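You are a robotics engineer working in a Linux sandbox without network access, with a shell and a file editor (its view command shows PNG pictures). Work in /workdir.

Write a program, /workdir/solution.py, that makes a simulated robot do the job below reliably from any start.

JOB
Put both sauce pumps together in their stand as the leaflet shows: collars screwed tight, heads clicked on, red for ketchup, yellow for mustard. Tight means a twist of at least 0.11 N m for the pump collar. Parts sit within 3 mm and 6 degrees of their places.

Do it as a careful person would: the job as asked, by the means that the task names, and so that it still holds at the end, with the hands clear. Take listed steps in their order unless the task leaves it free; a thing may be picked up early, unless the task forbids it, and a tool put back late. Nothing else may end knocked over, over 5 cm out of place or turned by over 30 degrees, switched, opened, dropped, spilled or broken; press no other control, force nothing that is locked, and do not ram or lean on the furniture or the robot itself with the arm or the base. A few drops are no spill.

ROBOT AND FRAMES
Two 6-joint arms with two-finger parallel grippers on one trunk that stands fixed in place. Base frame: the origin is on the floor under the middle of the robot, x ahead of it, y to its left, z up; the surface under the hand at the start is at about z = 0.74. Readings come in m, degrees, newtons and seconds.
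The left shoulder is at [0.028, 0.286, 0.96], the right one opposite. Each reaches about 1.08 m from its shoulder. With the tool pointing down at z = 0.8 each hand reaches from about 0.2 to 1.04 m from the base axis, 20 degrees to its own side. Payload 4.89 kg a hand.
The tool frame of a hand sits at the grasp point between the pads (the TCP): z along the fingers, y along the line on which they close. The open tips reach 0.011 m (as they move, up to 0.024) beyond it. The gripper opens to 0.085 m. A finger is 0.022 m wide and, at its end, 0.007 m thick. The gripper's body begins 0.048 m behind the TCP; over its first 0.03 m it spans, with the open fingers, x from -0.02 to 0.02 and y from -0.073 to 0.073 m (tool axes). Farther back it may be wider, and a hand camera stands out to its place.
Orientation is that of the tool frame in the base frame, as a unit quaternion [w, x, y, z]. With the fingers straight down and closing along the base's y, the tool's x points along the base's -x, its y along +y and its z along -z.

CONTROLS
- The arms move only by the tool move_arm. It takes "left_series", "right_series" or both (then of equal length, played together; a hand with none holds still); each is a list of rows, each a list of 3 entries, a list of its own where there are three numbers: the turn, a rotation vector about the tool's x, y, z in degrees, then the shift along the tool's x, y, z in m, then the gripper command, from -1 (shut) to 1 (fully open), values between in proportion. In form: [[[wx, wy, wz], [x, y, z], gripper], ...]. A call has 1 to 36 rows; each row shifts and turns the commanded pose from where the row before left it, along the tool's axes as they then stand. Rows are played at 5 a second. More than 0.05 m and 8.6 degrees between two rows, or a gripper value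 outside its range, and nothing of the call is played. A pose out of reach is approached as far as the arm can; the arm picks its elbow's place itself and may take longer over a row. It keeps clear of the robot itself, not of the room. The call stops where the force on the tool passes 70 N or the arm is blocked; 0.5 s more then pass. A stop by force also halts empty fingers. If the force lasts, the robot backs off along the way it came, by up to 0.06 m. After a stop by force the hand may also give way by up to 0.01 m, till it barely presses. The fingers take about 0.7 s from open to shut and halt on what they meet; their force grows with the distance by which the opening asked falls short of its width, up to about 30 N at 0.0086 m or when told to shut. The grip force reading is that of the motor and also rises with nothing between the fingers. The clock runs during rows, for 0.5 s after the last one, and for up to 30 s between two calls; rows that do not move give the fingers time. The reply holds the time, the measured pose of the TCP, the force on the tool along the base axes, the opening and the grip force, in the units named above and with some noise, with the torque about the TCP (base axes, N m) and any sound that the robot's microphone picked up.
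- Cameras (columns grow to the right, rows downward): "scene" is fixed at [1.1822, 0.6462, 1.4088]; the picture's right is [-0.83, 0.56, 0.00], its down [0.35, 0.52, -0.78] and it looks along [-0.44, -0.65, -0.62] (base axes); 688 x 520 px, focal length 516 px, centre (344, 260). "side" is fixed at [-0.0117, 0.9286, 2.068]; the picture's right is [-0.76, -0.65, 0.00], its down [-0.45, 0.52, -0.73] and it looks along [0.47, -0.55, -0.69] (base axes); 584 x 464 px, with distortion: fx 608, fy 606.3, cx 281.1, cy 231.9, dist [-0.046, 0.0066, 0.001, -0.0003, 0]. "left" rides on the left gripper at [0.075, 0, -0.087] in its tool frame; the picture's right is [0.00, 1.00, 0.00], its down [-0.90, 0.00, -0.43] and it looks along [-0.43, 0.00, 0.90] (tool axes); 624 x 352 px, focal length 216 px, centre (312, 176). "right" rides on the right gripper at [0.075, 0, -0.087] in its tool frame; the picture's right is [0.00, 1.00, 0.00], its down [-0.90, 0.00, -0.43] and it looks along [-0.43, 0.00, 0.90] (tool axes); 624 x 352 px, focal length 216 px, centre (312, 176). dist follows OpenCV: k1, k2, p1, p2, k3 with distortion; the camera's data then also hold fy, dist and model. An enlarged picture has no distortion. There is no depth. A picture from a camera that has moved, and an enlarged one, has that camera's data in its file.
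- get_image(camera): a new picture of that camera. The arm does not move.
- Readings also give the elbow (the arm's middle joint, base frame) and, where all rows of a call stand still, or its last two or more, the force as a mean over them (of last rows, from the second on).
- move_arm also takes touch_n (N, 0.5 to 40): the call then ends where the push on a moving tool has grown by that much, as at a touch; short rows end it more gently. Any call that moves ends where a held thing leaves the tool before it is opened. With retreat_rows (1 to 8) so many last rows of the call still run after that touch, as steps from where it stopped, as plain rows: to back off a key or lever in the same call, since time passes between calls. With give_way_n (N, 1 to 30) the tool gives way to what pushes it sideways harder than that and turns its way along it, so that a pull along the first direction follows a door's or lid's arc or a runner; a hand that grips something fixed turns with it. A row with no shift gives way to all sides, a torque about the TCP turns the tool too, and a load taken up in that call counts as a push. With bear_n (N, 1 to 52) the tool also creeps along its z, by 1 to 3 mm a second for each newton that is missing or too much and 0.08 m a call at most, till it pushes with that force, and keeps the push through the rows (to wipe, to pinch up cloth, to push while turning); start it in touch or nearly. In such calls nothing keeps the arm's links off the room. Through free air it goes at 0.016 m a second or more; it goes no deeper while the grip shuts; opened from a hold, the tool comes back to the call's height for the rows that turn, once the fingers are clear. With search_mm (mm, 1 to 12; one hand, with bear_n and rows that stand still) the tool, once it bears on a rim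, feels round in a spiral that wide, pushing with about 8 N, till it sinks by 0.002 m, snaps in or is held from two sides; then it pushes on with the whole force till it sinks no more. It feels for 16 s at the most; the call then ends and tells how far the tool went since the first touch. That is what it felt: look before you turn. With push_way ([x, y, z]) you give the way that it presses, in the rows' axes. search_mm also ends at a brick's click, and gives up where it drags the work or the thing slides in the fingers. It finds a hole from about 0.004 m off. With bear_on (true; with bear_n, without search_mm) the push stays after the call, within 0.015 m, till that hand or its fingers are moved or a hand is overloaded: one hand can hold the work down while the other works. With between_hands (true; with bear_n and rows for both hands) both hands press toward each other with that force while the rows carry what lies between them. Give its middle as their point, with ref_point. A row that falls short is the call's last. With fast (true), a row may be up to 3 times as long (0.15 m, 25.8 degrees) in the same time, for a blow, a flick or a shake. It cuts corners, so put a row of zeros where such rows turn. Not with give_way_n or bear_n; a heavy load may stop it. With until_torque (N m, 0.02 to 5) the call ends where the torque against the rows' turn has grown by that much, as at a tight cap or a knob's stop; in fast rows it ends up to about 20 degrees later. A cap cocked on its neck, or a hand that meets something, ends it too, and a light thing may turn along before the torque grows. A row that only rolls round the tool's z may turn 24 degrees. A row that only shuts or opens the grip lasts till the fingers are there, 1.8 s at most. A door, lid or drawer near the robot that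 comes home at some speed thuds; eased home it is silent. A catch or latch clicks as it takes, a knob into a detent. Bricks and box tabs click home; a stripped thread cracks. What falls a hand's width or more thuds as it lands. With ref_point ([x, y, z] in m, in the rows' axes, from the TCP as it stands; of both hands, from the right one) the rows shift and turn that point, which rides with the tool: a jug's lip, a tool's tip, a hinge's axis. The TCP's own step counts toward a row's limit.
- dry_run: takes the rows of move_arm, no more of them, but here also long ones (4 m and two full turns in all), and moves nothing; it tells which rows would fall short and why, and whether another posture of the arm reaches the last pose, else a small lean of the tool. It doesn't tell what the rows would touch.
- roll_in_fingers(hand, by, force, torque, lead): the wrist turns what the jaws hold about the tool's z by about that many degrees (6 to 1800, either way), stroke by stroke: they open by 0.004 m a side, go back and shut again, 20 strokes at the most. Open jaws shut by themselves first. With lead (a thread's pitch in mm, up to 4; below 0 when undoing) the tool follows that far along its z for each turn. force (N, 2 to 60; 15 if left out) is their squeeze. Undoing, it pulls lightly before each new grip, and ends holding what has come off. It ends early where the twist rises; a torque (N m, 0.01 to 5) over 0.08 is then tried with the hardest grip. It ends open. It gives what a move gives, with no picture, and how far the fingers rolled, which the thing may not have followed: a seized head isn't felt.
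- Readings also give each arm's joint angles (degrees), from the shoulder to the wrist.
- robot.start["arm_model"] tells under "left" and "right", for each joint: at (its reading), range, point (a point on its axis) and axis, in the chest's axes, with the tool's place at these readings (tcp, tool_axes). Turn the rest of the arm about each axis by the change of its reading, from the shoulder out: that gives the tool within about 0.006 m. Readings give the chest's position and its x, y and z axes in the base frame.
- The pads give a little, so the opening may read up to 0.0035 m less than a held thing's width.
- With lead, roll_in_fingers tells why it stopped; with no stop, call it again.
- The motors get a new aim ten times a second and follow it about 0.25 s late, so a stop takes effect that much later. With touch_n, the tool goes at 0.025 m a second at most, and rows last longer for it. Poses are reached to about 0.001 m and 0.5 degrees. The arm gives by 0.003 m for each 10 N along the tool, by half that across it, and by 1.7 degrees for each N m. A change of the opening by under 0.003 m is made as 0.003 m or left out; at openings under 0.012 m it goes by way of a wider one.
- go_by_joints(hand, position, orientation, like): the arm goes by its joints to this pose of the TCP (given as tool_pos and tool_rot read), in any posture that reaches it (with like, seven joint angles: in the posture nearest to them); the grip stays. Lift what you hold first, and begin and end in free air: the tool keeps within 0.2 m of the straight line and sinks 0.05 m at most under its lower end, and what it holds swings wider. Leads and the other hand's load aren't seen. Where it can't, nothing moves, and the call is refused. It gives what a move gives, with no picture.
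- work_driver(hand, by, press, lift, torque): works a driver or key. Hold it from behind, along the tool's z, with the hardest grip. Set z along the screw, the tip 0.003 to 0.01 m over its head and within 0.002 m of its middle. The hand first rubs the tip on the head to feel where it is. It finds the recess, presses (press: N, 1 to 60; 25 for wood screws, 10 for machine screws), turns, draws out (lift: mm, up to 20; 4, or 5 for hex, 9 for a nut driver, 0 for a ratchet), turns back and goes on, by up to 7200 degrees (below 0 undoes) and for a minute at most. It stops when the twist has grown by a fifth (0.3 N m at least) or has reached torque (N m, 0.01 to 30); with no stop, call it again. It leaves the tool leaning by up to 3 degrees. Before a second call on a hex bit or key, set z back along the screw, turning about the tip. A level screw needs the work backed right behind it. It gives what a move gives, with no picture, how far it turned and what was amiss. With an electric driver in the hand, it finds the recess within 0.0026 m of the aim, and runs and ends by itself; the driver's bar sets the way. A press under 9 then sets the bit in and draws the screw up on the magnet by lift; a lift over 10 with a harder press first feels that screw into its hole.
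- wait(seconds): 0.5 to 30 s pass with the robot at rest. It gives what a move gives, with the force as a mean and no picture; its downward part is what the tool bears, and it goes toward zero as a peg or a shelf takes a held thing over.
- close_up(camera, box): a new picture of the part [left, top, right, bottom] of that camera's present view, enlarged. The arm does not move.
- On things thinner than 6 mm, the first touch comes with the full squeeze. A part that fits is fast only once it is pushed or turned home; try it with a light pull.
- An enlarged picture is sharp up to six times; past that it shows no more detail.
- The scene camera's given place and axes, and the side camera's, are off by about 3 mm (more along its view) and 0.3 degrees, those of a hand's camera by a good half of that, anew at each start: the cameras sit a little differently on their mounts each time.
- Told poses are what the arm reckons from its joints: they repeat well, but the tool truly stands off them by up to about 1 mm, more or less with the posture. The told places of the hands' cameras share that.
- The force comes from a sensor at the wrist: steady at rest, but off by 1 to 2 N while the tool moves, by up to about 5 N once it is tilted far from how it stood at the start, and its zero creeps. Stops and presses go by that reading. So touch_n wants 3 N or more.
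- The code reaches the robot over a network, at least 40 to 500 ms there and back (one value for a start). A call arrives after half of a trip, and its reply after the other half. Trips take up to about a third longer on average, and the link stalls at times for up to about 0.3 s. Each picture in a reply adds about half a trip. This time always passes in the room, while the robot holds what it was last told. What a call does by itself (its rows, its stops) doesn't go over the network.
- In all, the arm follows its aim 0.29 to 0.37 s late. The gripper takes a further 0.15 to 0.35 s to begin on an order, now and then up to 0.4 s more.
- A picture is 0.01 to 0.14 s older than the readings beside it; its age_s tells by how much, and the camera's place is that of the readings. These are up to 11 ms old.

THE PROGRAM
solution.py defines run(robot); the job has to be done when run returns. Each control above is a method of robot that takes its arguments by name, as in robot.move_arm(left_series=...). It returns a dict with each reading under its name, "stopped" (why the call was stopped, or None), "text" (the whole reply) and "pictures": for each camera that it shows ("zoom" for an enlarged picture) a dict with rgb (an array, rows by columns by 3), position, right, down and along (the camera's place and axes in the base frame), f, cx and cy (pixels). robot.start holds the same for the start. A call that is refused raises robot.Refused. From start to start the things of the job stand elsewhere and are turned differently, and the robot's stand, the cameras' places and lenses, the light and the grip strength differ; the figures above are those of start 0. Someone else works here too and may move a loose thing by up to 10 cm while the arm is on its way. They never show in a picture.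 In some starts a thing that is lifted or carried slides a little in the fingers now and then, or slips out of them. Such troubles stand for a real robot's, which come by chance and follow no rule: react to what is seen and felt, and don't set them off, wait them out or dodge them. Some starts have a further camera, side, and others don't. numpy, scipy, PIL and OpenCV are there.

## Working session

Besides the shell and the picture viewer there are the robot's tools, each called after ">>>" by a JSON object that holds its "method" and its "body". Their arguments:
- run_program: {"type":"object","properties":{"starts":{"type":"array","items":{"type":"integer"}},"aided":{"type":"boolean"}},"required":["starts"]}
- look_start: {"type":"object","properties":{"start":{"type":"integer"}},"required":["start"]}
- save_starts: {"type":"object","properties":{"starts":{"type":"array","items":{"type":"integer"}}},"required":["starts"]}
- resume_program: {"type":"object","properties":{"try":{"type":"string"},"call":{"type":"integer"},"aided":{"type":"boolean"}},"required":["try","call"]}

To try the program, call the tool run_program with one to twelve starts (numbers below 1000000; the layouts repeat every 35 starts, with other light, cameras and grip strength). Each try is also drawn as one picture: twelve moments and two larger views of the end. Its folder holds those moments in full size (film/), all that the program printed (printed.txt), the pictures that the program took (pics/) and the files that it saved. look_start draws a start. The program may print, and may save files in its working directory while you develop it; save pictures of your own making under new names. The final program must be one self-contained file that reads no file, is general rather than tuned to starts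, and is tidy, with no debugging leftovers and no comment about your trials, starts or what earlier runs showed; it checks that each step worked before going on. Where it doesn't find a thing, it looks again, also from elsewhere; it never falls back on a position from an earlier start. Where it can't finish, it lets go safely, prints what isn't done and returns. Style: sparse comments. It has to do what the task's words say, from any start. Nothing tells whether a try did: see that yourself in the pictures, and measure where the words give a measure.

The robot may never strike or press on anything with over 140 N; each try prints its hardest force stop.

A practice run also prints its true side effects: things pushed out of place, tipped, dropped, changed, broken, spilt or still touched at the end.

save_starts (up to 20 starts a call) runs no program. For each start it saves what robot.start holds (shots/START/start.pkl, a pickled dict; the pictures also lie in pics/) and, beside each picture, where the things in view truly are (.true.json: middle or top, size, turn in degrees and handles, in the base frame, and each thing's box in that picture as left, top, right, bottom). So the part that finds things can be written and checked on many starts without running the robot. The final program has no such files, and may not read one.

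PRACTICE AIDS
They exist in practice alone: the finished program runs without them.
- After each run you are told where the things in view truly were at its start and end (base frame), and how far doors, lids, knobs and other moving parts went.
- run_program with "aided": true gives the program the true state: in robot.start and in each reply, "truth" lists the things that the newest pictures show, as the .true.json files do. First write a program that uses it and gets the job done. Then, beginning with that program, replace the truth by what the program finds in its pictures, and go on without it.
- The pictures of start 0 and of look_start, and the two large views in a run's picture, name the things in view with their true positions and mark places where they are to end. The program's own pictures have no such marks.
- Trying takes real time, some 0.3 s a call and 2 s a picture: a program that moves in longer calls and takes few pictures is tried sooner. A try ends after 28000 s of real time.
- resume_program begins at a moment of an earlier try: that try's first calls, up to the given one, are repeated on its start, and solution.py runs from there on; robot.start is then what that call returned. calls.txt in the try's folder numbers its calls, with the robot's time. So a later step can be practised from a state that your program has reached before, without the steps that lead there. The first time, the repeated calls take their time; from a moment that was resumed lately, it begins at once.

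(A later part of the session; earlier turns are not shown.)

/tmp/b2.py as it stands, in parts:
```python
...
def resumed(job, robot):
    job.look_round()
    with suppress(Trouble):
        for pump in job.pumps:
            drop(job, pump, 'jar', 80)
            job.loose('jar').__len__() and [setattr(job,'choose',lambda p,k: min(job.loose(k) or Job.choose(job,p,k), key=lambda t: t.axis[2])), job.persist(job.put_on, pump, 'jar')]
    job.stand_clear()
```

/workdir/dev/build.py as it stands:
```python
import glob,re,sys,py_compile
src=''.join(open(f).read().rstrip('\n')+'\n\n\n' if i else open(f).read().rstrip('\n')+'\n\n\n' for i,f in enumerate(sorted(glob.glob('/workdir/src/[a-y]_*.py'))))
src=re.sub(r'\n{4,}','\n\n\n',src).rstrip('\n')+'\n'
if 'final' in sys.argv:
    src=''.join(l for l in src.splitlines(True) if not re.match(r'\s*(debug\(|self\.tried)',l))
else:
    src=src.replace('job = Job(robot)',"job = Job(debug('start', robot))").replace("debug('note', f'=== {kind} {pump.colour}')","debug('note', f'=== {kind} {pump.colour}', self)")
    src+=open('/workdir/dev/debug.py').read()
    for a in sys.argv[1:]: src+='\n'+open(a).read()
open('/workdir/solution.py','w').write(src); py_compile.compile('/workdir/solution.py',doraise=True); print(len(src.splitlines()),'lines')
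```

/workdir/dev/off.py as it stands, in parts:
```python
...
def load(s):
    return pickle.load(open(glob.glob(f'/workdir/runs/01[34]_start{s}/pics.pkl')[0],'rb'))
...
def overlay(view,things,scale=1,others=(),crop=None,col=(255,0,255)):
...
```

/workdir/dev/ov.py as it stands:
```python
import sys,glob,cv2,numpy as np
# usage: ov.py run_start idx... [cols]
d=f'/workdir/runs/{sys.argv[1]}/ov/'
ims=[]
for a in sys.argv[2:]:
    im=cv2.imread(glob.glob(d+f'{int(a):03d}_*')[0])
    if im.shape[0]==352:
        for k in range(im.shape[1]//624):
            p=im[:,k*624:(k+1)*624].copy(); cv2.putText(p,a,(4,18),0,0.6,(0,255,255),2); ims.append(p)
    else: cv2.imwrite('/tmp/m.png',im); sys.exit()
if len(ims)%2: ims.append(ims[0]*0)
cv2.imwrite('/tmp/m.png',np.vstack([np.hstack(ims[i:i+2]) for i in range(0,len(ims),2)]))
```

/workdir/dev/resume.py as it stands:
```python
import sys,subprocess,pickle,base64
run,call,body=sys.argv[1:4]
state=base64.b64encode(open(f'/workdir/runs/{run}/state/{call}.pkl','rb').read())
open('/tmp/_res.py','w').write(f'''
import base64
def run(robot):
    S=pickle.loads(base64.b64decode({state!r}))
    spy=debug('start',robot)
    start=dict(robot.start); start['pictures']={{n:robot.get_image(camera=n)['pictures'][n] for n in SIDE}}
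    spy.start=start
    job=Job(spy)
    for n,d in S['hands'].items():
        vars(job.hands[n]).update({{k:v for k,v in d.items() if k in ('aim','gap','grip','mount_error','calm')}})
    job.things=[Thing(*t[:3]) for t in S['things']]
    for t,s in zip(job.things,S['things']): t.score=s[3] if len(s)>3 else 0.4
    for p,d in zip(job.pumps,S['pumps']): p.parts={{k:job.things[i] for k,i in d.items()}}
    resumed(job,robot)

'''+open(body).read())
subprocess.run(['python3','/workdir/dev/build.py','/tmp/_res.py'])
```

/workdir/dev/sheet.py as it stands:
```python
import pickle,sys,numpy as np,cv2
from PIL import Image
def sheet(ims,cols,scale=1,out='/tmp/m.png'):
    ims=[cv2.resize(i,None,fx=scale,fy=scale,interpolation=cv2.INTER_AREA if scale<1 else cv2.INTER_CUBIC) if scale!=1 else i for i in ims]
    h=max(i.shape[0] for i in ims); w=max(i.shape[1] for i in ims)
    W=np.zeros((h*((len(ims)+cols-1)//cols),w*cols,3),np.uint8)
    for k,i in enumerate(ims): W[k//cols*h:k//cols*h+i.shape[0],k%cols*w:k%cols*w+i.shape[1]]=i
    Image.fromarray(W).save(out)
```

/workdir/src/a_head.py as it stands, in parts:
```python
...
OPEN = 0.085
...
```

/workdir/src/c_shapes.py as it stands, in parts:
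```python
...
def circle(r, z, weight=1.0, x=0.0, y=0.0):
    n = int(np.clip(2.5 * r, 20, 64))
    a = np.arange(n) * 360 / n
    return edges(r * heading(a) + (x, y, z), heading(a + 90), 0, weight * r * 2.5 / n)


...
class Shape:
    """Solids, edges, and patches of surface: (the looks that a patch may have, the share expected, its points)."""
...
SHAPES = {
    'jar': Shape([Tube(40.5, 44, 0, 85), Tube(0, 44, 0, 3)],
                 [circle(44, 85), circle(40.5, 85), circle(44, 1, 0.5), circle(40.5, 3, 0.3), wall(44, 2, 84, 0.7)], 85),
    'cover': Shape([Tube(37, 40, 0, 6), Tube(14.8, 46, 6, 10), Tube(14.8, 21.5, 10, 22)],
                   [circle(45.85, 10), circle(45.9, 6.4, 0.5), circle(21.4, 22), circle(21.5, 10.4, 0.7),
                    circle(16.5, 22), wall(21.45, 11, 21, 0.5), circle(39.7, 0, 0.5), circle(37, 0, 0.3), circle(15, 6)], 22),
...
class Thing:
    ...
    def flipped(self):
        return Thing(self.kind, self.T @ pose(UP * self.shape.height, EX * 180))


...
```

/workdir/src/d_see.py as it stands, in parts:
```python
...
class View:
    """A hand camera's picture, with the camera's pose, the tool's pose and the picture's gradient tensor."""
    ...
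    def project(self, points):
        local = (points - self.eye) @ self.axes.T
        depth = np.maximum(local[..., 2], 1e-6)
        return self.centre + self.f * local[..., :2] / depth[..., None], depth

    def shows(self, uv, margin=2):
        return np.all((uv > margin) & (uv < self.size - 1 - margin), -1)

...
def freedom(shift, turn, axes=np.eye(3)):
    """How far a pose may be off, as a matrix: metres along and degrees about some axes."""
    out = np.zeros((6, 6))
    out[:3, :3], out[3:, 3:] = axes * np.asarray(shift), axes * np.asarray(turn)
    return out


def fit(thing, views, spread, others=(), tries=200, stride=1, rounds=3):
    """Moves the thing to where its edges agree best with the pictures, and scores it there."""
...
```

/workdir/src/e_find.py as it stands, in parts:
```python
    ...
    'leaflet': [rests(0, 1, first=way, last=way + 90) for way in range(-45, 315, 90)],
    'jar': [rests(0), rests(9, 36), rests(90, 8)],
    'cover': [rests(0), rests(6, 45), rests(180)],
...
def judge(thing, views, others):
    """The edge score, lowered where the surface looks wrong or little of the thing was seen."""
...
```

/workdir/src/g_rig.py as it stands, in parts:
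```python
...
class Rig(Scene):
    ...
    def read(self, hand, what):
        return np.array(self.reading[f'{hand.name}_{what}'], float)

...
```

```bash
cd /workdir; cut -c1-200 runs/034_start2/log.txt | grep -v -E "twin|landmark" | sed -e 's/survey left.*leafle/survey/'; cat runs/034_start2/printed.txt | tail -3
```

```text
  #1 survey 0.47; jar 0.63 t11; jar 0.51; cover 0.51; cover 0.47; head 0.66; head 0.45; barrel 0.48; barrel 0.38; collar 0.41; collar 0.38 t21; plunge 0.42
    grasp left jar at [ 874.2  393.4  788.9] tilt 1 lean 1/0 low 65.0 open 21
    #2 inspect jar s0.61 seen 0.68 judged 0.50 moved [-0.1  0.7  0.8] 0.8d tilt 0.3 TRUE err [ 0.1  1.1 -0.3] tilt 0
  shut 4.3 for 4.6
  DROP from 0.003 at [ 0.6  0.1  0.8]
  #3 survey 0.47; jar 0.63 t11; cover 0.51; cover 0.47; head 0.66; head 0.45; barrel 0.48; barrel 0.38; collar 0.41; collar 0.38 t21; plunge 0.42; plunge 0
  #4 survey 0.47; jar 0.63 t11; cover 0.51; cover 0.47; head 0.45; barrel 0.48; barrel 0.38; collar 0.41; collar 0.38 t21; plunge 0.42; plunge 0.36; spring
    grasp left jar at [ 490.5    9.7  783.3] tilt 89 lean 39/50 low 75.0 open 21
    #5 inspect jar s0.52 seen 0.61 judged 0.41 moved [ 0.6 -0.5  0.1] 1.1d tilt 90.2 TRUE err [-0.9  0.2 -0.6] tilt 90
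  shut 0.0 for 4.6
  TROUBLE [96 t159.7] Missing: the jar could not be taken
  #6 survey 0.47; jar 0.63 t11; cover 0.51; cover 0.47; head 0.45; barrel 0.48; barrel 0.38; collar 0.41; collar 0.38 t21; plunge 0.42; plunge 0.36; spring
    grasp left jar at [ 490.2    6.6  784.2] tilt 95 lean 46/50 low 75.0 open 21
    #7 inspect jar s0.43 seen 0.62 judged 0.35 moved [-6.3  0.7 -0. ] 4.2d tilt 90.9 TRUE err [ 0.9  2.3  1.2] tilt 90
  shut 0.0 for 4.6
  TROUBLE [129 t207.5] Missing: the jar could not be taken
  #8 survey 0.47; jar 0.63 t11; cover 0.51; cover 0.47; head 0.45; barrel 0.48; barrel 0.38; collar 0.41; collar 0.38 t21; plunge 0.42; plunge 0.36; spring
    grasp left jar at [ 481.4    7.3  785.2] tilt 97 lean 48/50 low 75.0 open 21
    #9 inspect jar s0.41 seen 0.63 judged 0.33 moved [-1.9 -3.2 -0.9] 6.4d tilt 91.0 TRUE err [ 1.4  2.   1.2] tilt 90
    grasp left jar at [ 479.7    4.3  784.7] tilt 91 lean 42/50 low 75.0 open 21
    #10 inspect jar s0.49 seen 0.62 judged 0.39 moved [-1.6 -1.9 -1.7] 0.8d tilt 90.1 TRUE err [ 0.1  0.4 -0. ] tilt 90
  shut 0.0 for 4.6
  TROUBLE [164 t256.2] Missing: the jar could not be taken
  #11 survey 0.47; jar 0.63 t11; cover 0.51; cover 0.47; head 0.45; barrel 0.48; barrel 0.38; collar 0.41; collar 0.38 t21; plunge 0.42; plunge 0.36; sprin
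  #12 survey 0.47; jar 0.63 t11; cover 0.51; cover 0.47; head 0.45; barrel 0.48; barrel 0.38; collar 0.41; collar 0.38 t21; plunge 0.42; plunge 0.36; sprin
    grasp right jar at [ 644.1   80.   783.5] tilt 90 lean 52/50 low 75.0 open 21
    #13 inspect jar s0.09 seen 0.50 judged 0.07 moved [ 1.3  0.5 -0. ] 0.8d tilt 90.6 TRUE err [ 172.4   83.5    0.5] tilt 90
  TROUBLE [217 t325.3] Missing: the jar is not where it was
  #14 survey 0.47; jar 0.63 t11; cover 0.51; cover 0.47; head 0.45; barrel 0.48; barrel 0.38; collar 0.41; collar 0.38 t21; plunge 0.42; plunge 0.36; sprin
  #15 survey 0.47; jar 0.63 t11; cover 0.51; cover 0.47; head 0.45; barrel 0.48; barrel 0.38; collar 0.41; collar 0.38 t21; plunge 0.42; plunge 0.36; sprin
    grasp right jar at [471.2  -3.  781.9] tilt 90 lean 45/50 low 75.0 open 21
    #16 inspect jar s0.31 seen 0.64 judged 0.25 moved [ 0.6  1.2  0.7] 3.1d tilt 87.3 TRUE err [-1.1  1.1 -0.4] tilt 90
  shut 0.0 for 4.6
  TROUBLE [275 t403.8] Missing: the jar could not be taken
  #17 survey 0.47; jar 0.63 t11; cover 0.51; cover 0.47; head 0.45; barrel 0.48; barrel 0.38; collar 0.41; collar 0.38 t21; plunge 0.42; plunge 0.36; sprin
  #18 survey 0.47; jar 0.63 t11; cover 0.51; cover 0.47; head 0.45; barrel 0.48; barrel 0.38; collar 0.41; collar 0.38 t21; plunge 0.42; plunge 0.36; sprin
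    grasp right jar at [467.9  -8.6 784.2] tilt 90 lean 45/50 low 75.0 open 21
    #19 inspect jar s0.34 seen 0.65 judged 0.28 moved [ 1.2  1.5  0.2] 1.1d tilt 89.0 TRUE err [ 1.1  2.9  1.4] tilt 90
  shut 0.0 for 4.6
  TROUBLE [333 t485.8] Missing: the jar could not be taken
  #20 survey 0.47; jar 0.63 t11; cover 0.51; cover 0.47; head 0.45; barrel 0.48; barrel 0.38; collar 0.41; collar 0.38 t21; plunge 0.42; plunge 0.36; sprin
  #21 survey 0.47; jar 0.63 t11; cover 0.51; cover 0.47; head 0.45; barrel 0.48; barrel 0.38; collar 0.41; collar 0.38 t22; plunge 0.42; plunge 0.36; sprin
    grasp right jar at [ 636.8   24.   783.9] tilt 92 lean 50/50 low 75.0 open 21
    #22 inspect jar s0.07 seen 0.49 judged 0.06 moved [ 1.6 -0.4 -0.1] 1.2d tilt 93.0 TRUE err [ 172.4   38.6    0.8] tilt 90
  TROUBLE [386 t555.7] Missing: the jar is not where it was
  #23 survey 0.47; jar 0.63 t11; cover 0.51; cover 0.47; head 0.45; barrel 0.48; barrel 0.38; collar 0.41; collar 0.38 t21; plunge 0.42; plunge 0.36; sprin
  #24 survey 0.47; jar 0.63 t11; cover 0.51; cover 0.47; head 0.45; barrel 0.48; barrel 0.38; collar 0.41; collar 0.38 t21; plunge 0.42; plunge 0.36; sprin
    grasp right jar at [464.7 -14.2 782.4] tilt 91 lean 43/50 low 75.0 open 21
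    #25 inspect jar s0.33 seen 0.64 judged 0.27 moved [-1.5 -3.   0.8] 1.5d tilt 89.0 TRUE err [-2.7 -2.2  0.2] tilt 90
  shut 0.0 for 4.6
  TROUBLE [444 t638.5] Missing: the jar could not be taken
  #26 survey 0.47; jar 0.63 t11; cover 0.51; cover 0.47; head 0.45; barrel 0.48; barrel 0.38; collar 0.41; collar 0.38 t21; plunge 0.42; plunge 0.36; sprin
  #27 survey 0.47; jar 0.63 t11; cover 0.51; cover 0.47; head 0.45; barrel 0.48; barrel 0.38; collar 0.41; collar 0.38 t21; plunge 0.42; plunge 0.36; sprin
    grasp left jar at [ 642.6   70.3  784.1] tilt 90 lean 33/60 low 76.0 open 21
    #28 inspect jar s0.37 seen 0.44 judged 0.27 moved [ 4.1 -0.8 -0. ] 5.5d tilt 95.3 TRUE err [ 183.7   91.5    1.1] tilt 90
    grasp left jar at [ 646.7   69.5  784.1] tilt 95 lean 50/60 low 76.0 open 21
    #29 inspect jar s0.33 seen 0.43 judged 0.25 moved [ 3.4 -0.3 -0.1] 7.6d tilt 102.8 TRUE err [ 187.1   91.3    1. ] tilt 90
    #30 inspect jar s0.02 seen 0.28 judged 0.01 moved [-0.6  0.2 -0. ] 0.3d tilt 102.7 TRUE err [ 186.5   91.5    0.9] tilt 90
  TROUBLE [500 t720.4] Missing: the jar is not where it was
Mishap: the jar is not where it was.
Mishap: the jar could not be taken.
Mishap: the jar is not where it was.
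```

```bash
cd /workdir; python3 dev/ov.py 034_start2 5 10 16 19; grep -E "#(4|6) survey" runs/034_start2/log.txt | cut -c190-400
```

```text
.36; spring 0.29; spring 0.25; ball 0.46; ball 0.36; jar 0.42 t89; head 0.64
.36; spring 0.29; spring 0.25; ball 0.46; ball 0.36; jar 0.42 t95; head 0.64
```

View /tmp/m.png

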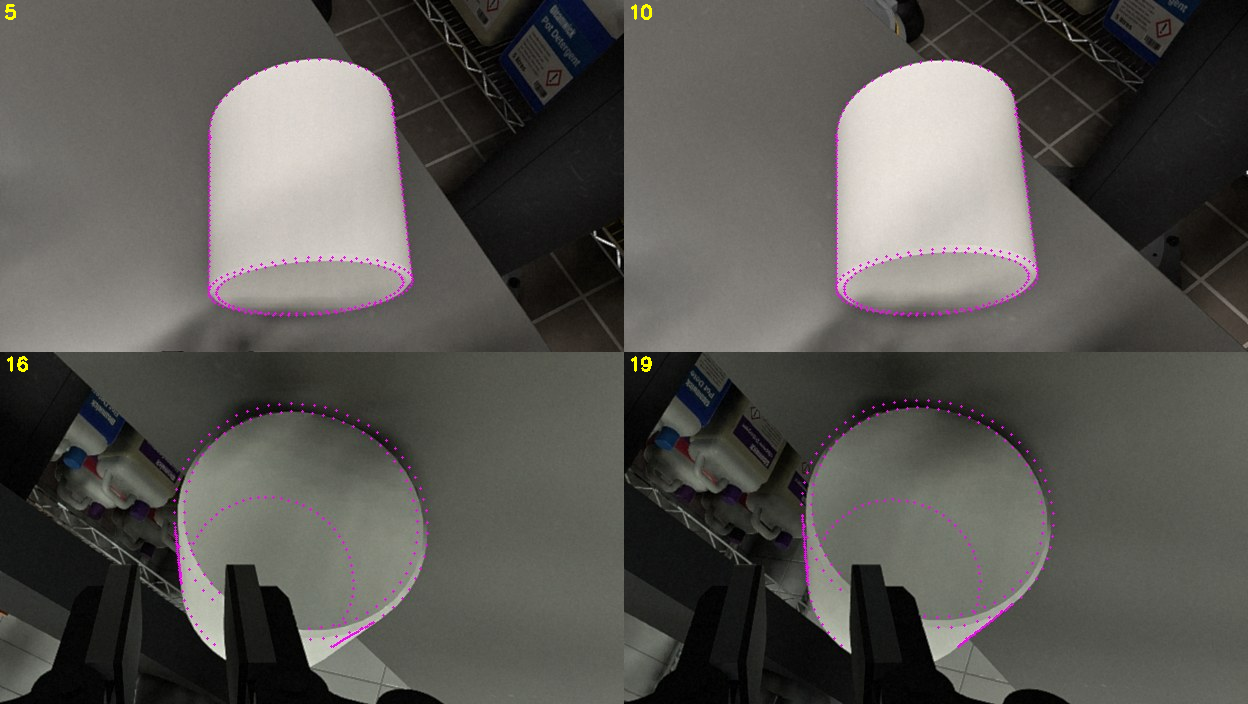

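```bash
cd /workdir; export OMP_NUM_THREADS=1 OPENBLAS_NUM_THREADS=1; cat > /tmp/c2.py <<'EOF'
exec(open('/workdir/dev/off.py').read())
run='034_start2'; d=f'/workdir/runs/{run}/'
fs=sorted(glob.glob(d+'pics/*_zoom.json'),key=lambda f:int(os.path.basename(f).split('_')[0]))
V=[]
for f in fs[:120]:
    p=json.load(open(f)); p['rgb']=np.array(Image.open(f[:-4]+'png').convert('RGB')); v=View(p,np.zeros(3),OPEN)
    if abs(v.eye[2]-1.135)<0.01: V.append(v)
R=pickle.load(open(d+'fits/005.pkl','rb')); W=V[16:48]
for extra in ([],[circle(41.5,0)],[circle(42,0,2)]):
    sh=Shape(SHAPES['jar'].solids,[SHAPES['jar'].edges]+extra,85)
    for T in (R['T'],Thing('jar',R['T']).flipped().T):
        t=fit(Thing('jar',T,shape=sh),W,freedom(0.002,5)); print(round(t.score,2),round(t.seen,2),round(judge(t,W,[]),2),t.axis,end=' | ')
    print()
c=Thing('jar',R['T']).middle; ims=[overlay(v,[t],crop=(c,0.07,300)) for v in W if v.shows(v.project(c)[0],10)]
Image.fromarray(np.hstack(ims[:5])).save('/tmp/m.png')
EOF
python3 /tmp/c2.py
```

```text
0.4 1.56 0.37 [ 0.45  0.89 -0.  ] | 0.55 1.0 0.48 [-0.44 -0.9   0.02] | 
0.43 1.29 0.39 [ 0.44  0.9  -0.  ] | 0.47 1.06 0.41 [-0.45 -0.89 -0.  ] | 
0.45 1.1 0.4 [0.45 0.9  0.  ] | 0.48 1.23 0.43 [-0.45 -0.9   0.  ] | 
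```

View /tmp/m.png

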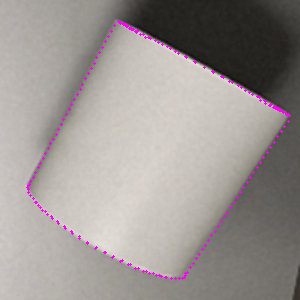

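```bash
cd /workdir; sed -i "s/rests(9, 36), rests(90, 8)\]/rests(9, 36), rests(90, 8, last=180), rests(90, 8, first=180)]/" src/e_find.py; sed -i "s/        for pump in job.pumps:\$/        for pump in job.pumps[:1]:/" /tmp/b2.py; python3 dev/resume.py 024_start2 3 /tmp/b2.py
```

```text
2115 lines
```

>>> {"method": "resume_program", "body": {"try": "024_start2", "call": 3, "aided": true}}

```text
start 2: the program ran to its end; ended at 189 s after 108 calls; force stops 0; side effects: none; picture: runs/035_start2/film.png
truly, at the start (base frame, m): sauce pump stand middle [0.741, 0.009, 0.765], turned -98.0 degrees; sauce jar middle [0.874, 0.393, 0.79], turned -67.0 degrees; steel jar cover middle [0.88, 0.225, 0.759], turned -90.0 degrees; pump barrel middle [0.762, 0.328, 0.801], turned -105.0 degrees; valve ball middle [0.676, 0.173, 0.756], turned -146.0 degrees; pump spring middle [0.919, 0.298, 0.773], turned 158.0 degrees; pump plunger middle [0.767, 0.177, 0.787], turned -16.0 degrees; sauce jar middle [0.885, -0.416, 0.79], turned 161.0 degrees; steel jar cover middle [0.88, -0.225, 0.759], turned -90.0 degrees; pump barrel middle [0.699, -0.17, 0.801], turned 152.0 degrees; valve ball middle [0.846, -0.174, 0.756], turned 123.0 degrees; pump spring middle [0.751, -0.245, 0.773], turned 104.0 degrees; pump plunger middle [0.74, -0.292, 0.787], turned -54.0 degrees; pump collar middle [0.722, 0.254, 0.756], turned 8.0 degrees; red pump head middle [0.681, 0.374, 0.759], turned -43.0 degrees; pump collar middle [0.648, -0.244, 0.754], turned -21.0 degrees
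truly, at the end (base frame, m): sauce pump stand middle [0.741, 0.009, 0.765], turned -98.0 degrees; sauce jar middle [0.475, 0.072, 0.782], turned 177.0 degrees; steel jar cover middle [0.88, 0.225, 0.759], turned -90.0 degrees; pump barrel middle [0.762, 0.328, 0.801], turned -105.0 degrees; valve ball middle [0.676, 0.173, 0.756], turned -146.0 degrees; pump spring middle [0.919, 0.298, 0.773], turned 158.0 degrees; pump plunger middle [0.767, 0.177, 0.787], turned -16.0 degrees; sauce jar middle [0.749, 0.068, 0.79], turned -36.0 degrees; steel jar cover middle [0.88, -0.225, 0.759], turned -90.0 degrees; pump barrel middle [0.699, -0.17, 0.801], turned 152.0 degrees; valve ball middle [0.846, -0.174, 0.756], turned 123.0 degrees; pump spring middle [0.751, -0.245, 0.773], turned 104.0 degrees; pump plunger middle [0.74, -0.292, 0.787], turned -54.0 degrees; pump collar middle [0.722, 0.254, 0.756], turned 8.0 degrees; red pump head middle [0.681, 0.374, 0.759], turned -43.0 degrees; pump collar middle [0.648, -0.244, 0.754], turned -21.0 degrees
```

```bash
cd /workdir; cut -c1-400 runs/035_start2/log.txt | grep -v -E "twin|landmark" | sed -e 's/survey left.*ball/survey/' | cut -c1-160 | head -50
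```

```text
  #1 survey 0.37
    grasp left jar at [ 874.3  393.5  789.2] tilt 1 lean 1/0 low 65.0 open 21
    #2 inspect jar s0.61 seen 0.68 judged 0.50 moved [-0.3  0.8  0.9] 0.8d tilt 0.3 TRUE err [ 0.   1.3  0. ] tilt 0
  shut 4.3 for 4.6
  DROP from 0.003 at [ 0.6  0.1  0.8]
  #3 survey 0.37; jar 0.30 t91
  #4 survey 0.37; jar 0.52; head 0.66
    grasp right jar at [ 884.2 -416.3  788.4] tilt 11 lean 11/0 low 65.0 open 21
    #5 inspect jar s0.63 seen 0.68 judged 0.51 moved [ 0.4  0.5  1.4] 0.4d tilt 10.6 TRUE err [-0.4  0.2 -0.2] tilt 11
  shut 4.3 for 4.6
    #8 part jar s0.63 seen 0.93 moved [ 0.2 -0.6  0.6] 0.6d tilt 0.7 TRUE err [-0.1 -0.1 -0. ] tilt 1
    [100 t177.7] right at [ 758.9   27.   831.1] F [ 0.2 -0.3  0. ] gap 4.3 {'touch_n': 5} stopped in row 26 (right hand): the force on the tool changed by as m
  lowered: short -0.1 of depth 42.0, drop 0.0
    #11 part jar s0.67 seen 1.05 moved [-0.1  0.1 -0. ] 0.4d tilt 0.1 TRUE err [-0.8 -0.6  0.4] tilt 0
  seated: off [ 0.  -0.2 -0.1] tilt 0.1 yaw -115.8
```

```bash
cd /workdir; python3 dev/build.py; mkdir -p bak/src_036; cp src/*.py bak/src_036; df -h /workdir | tail -1; du -sh runs
```

```text
2070 lines
/dev/vda        252G  4.8G   77G   6% /
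3.2G	runs
```

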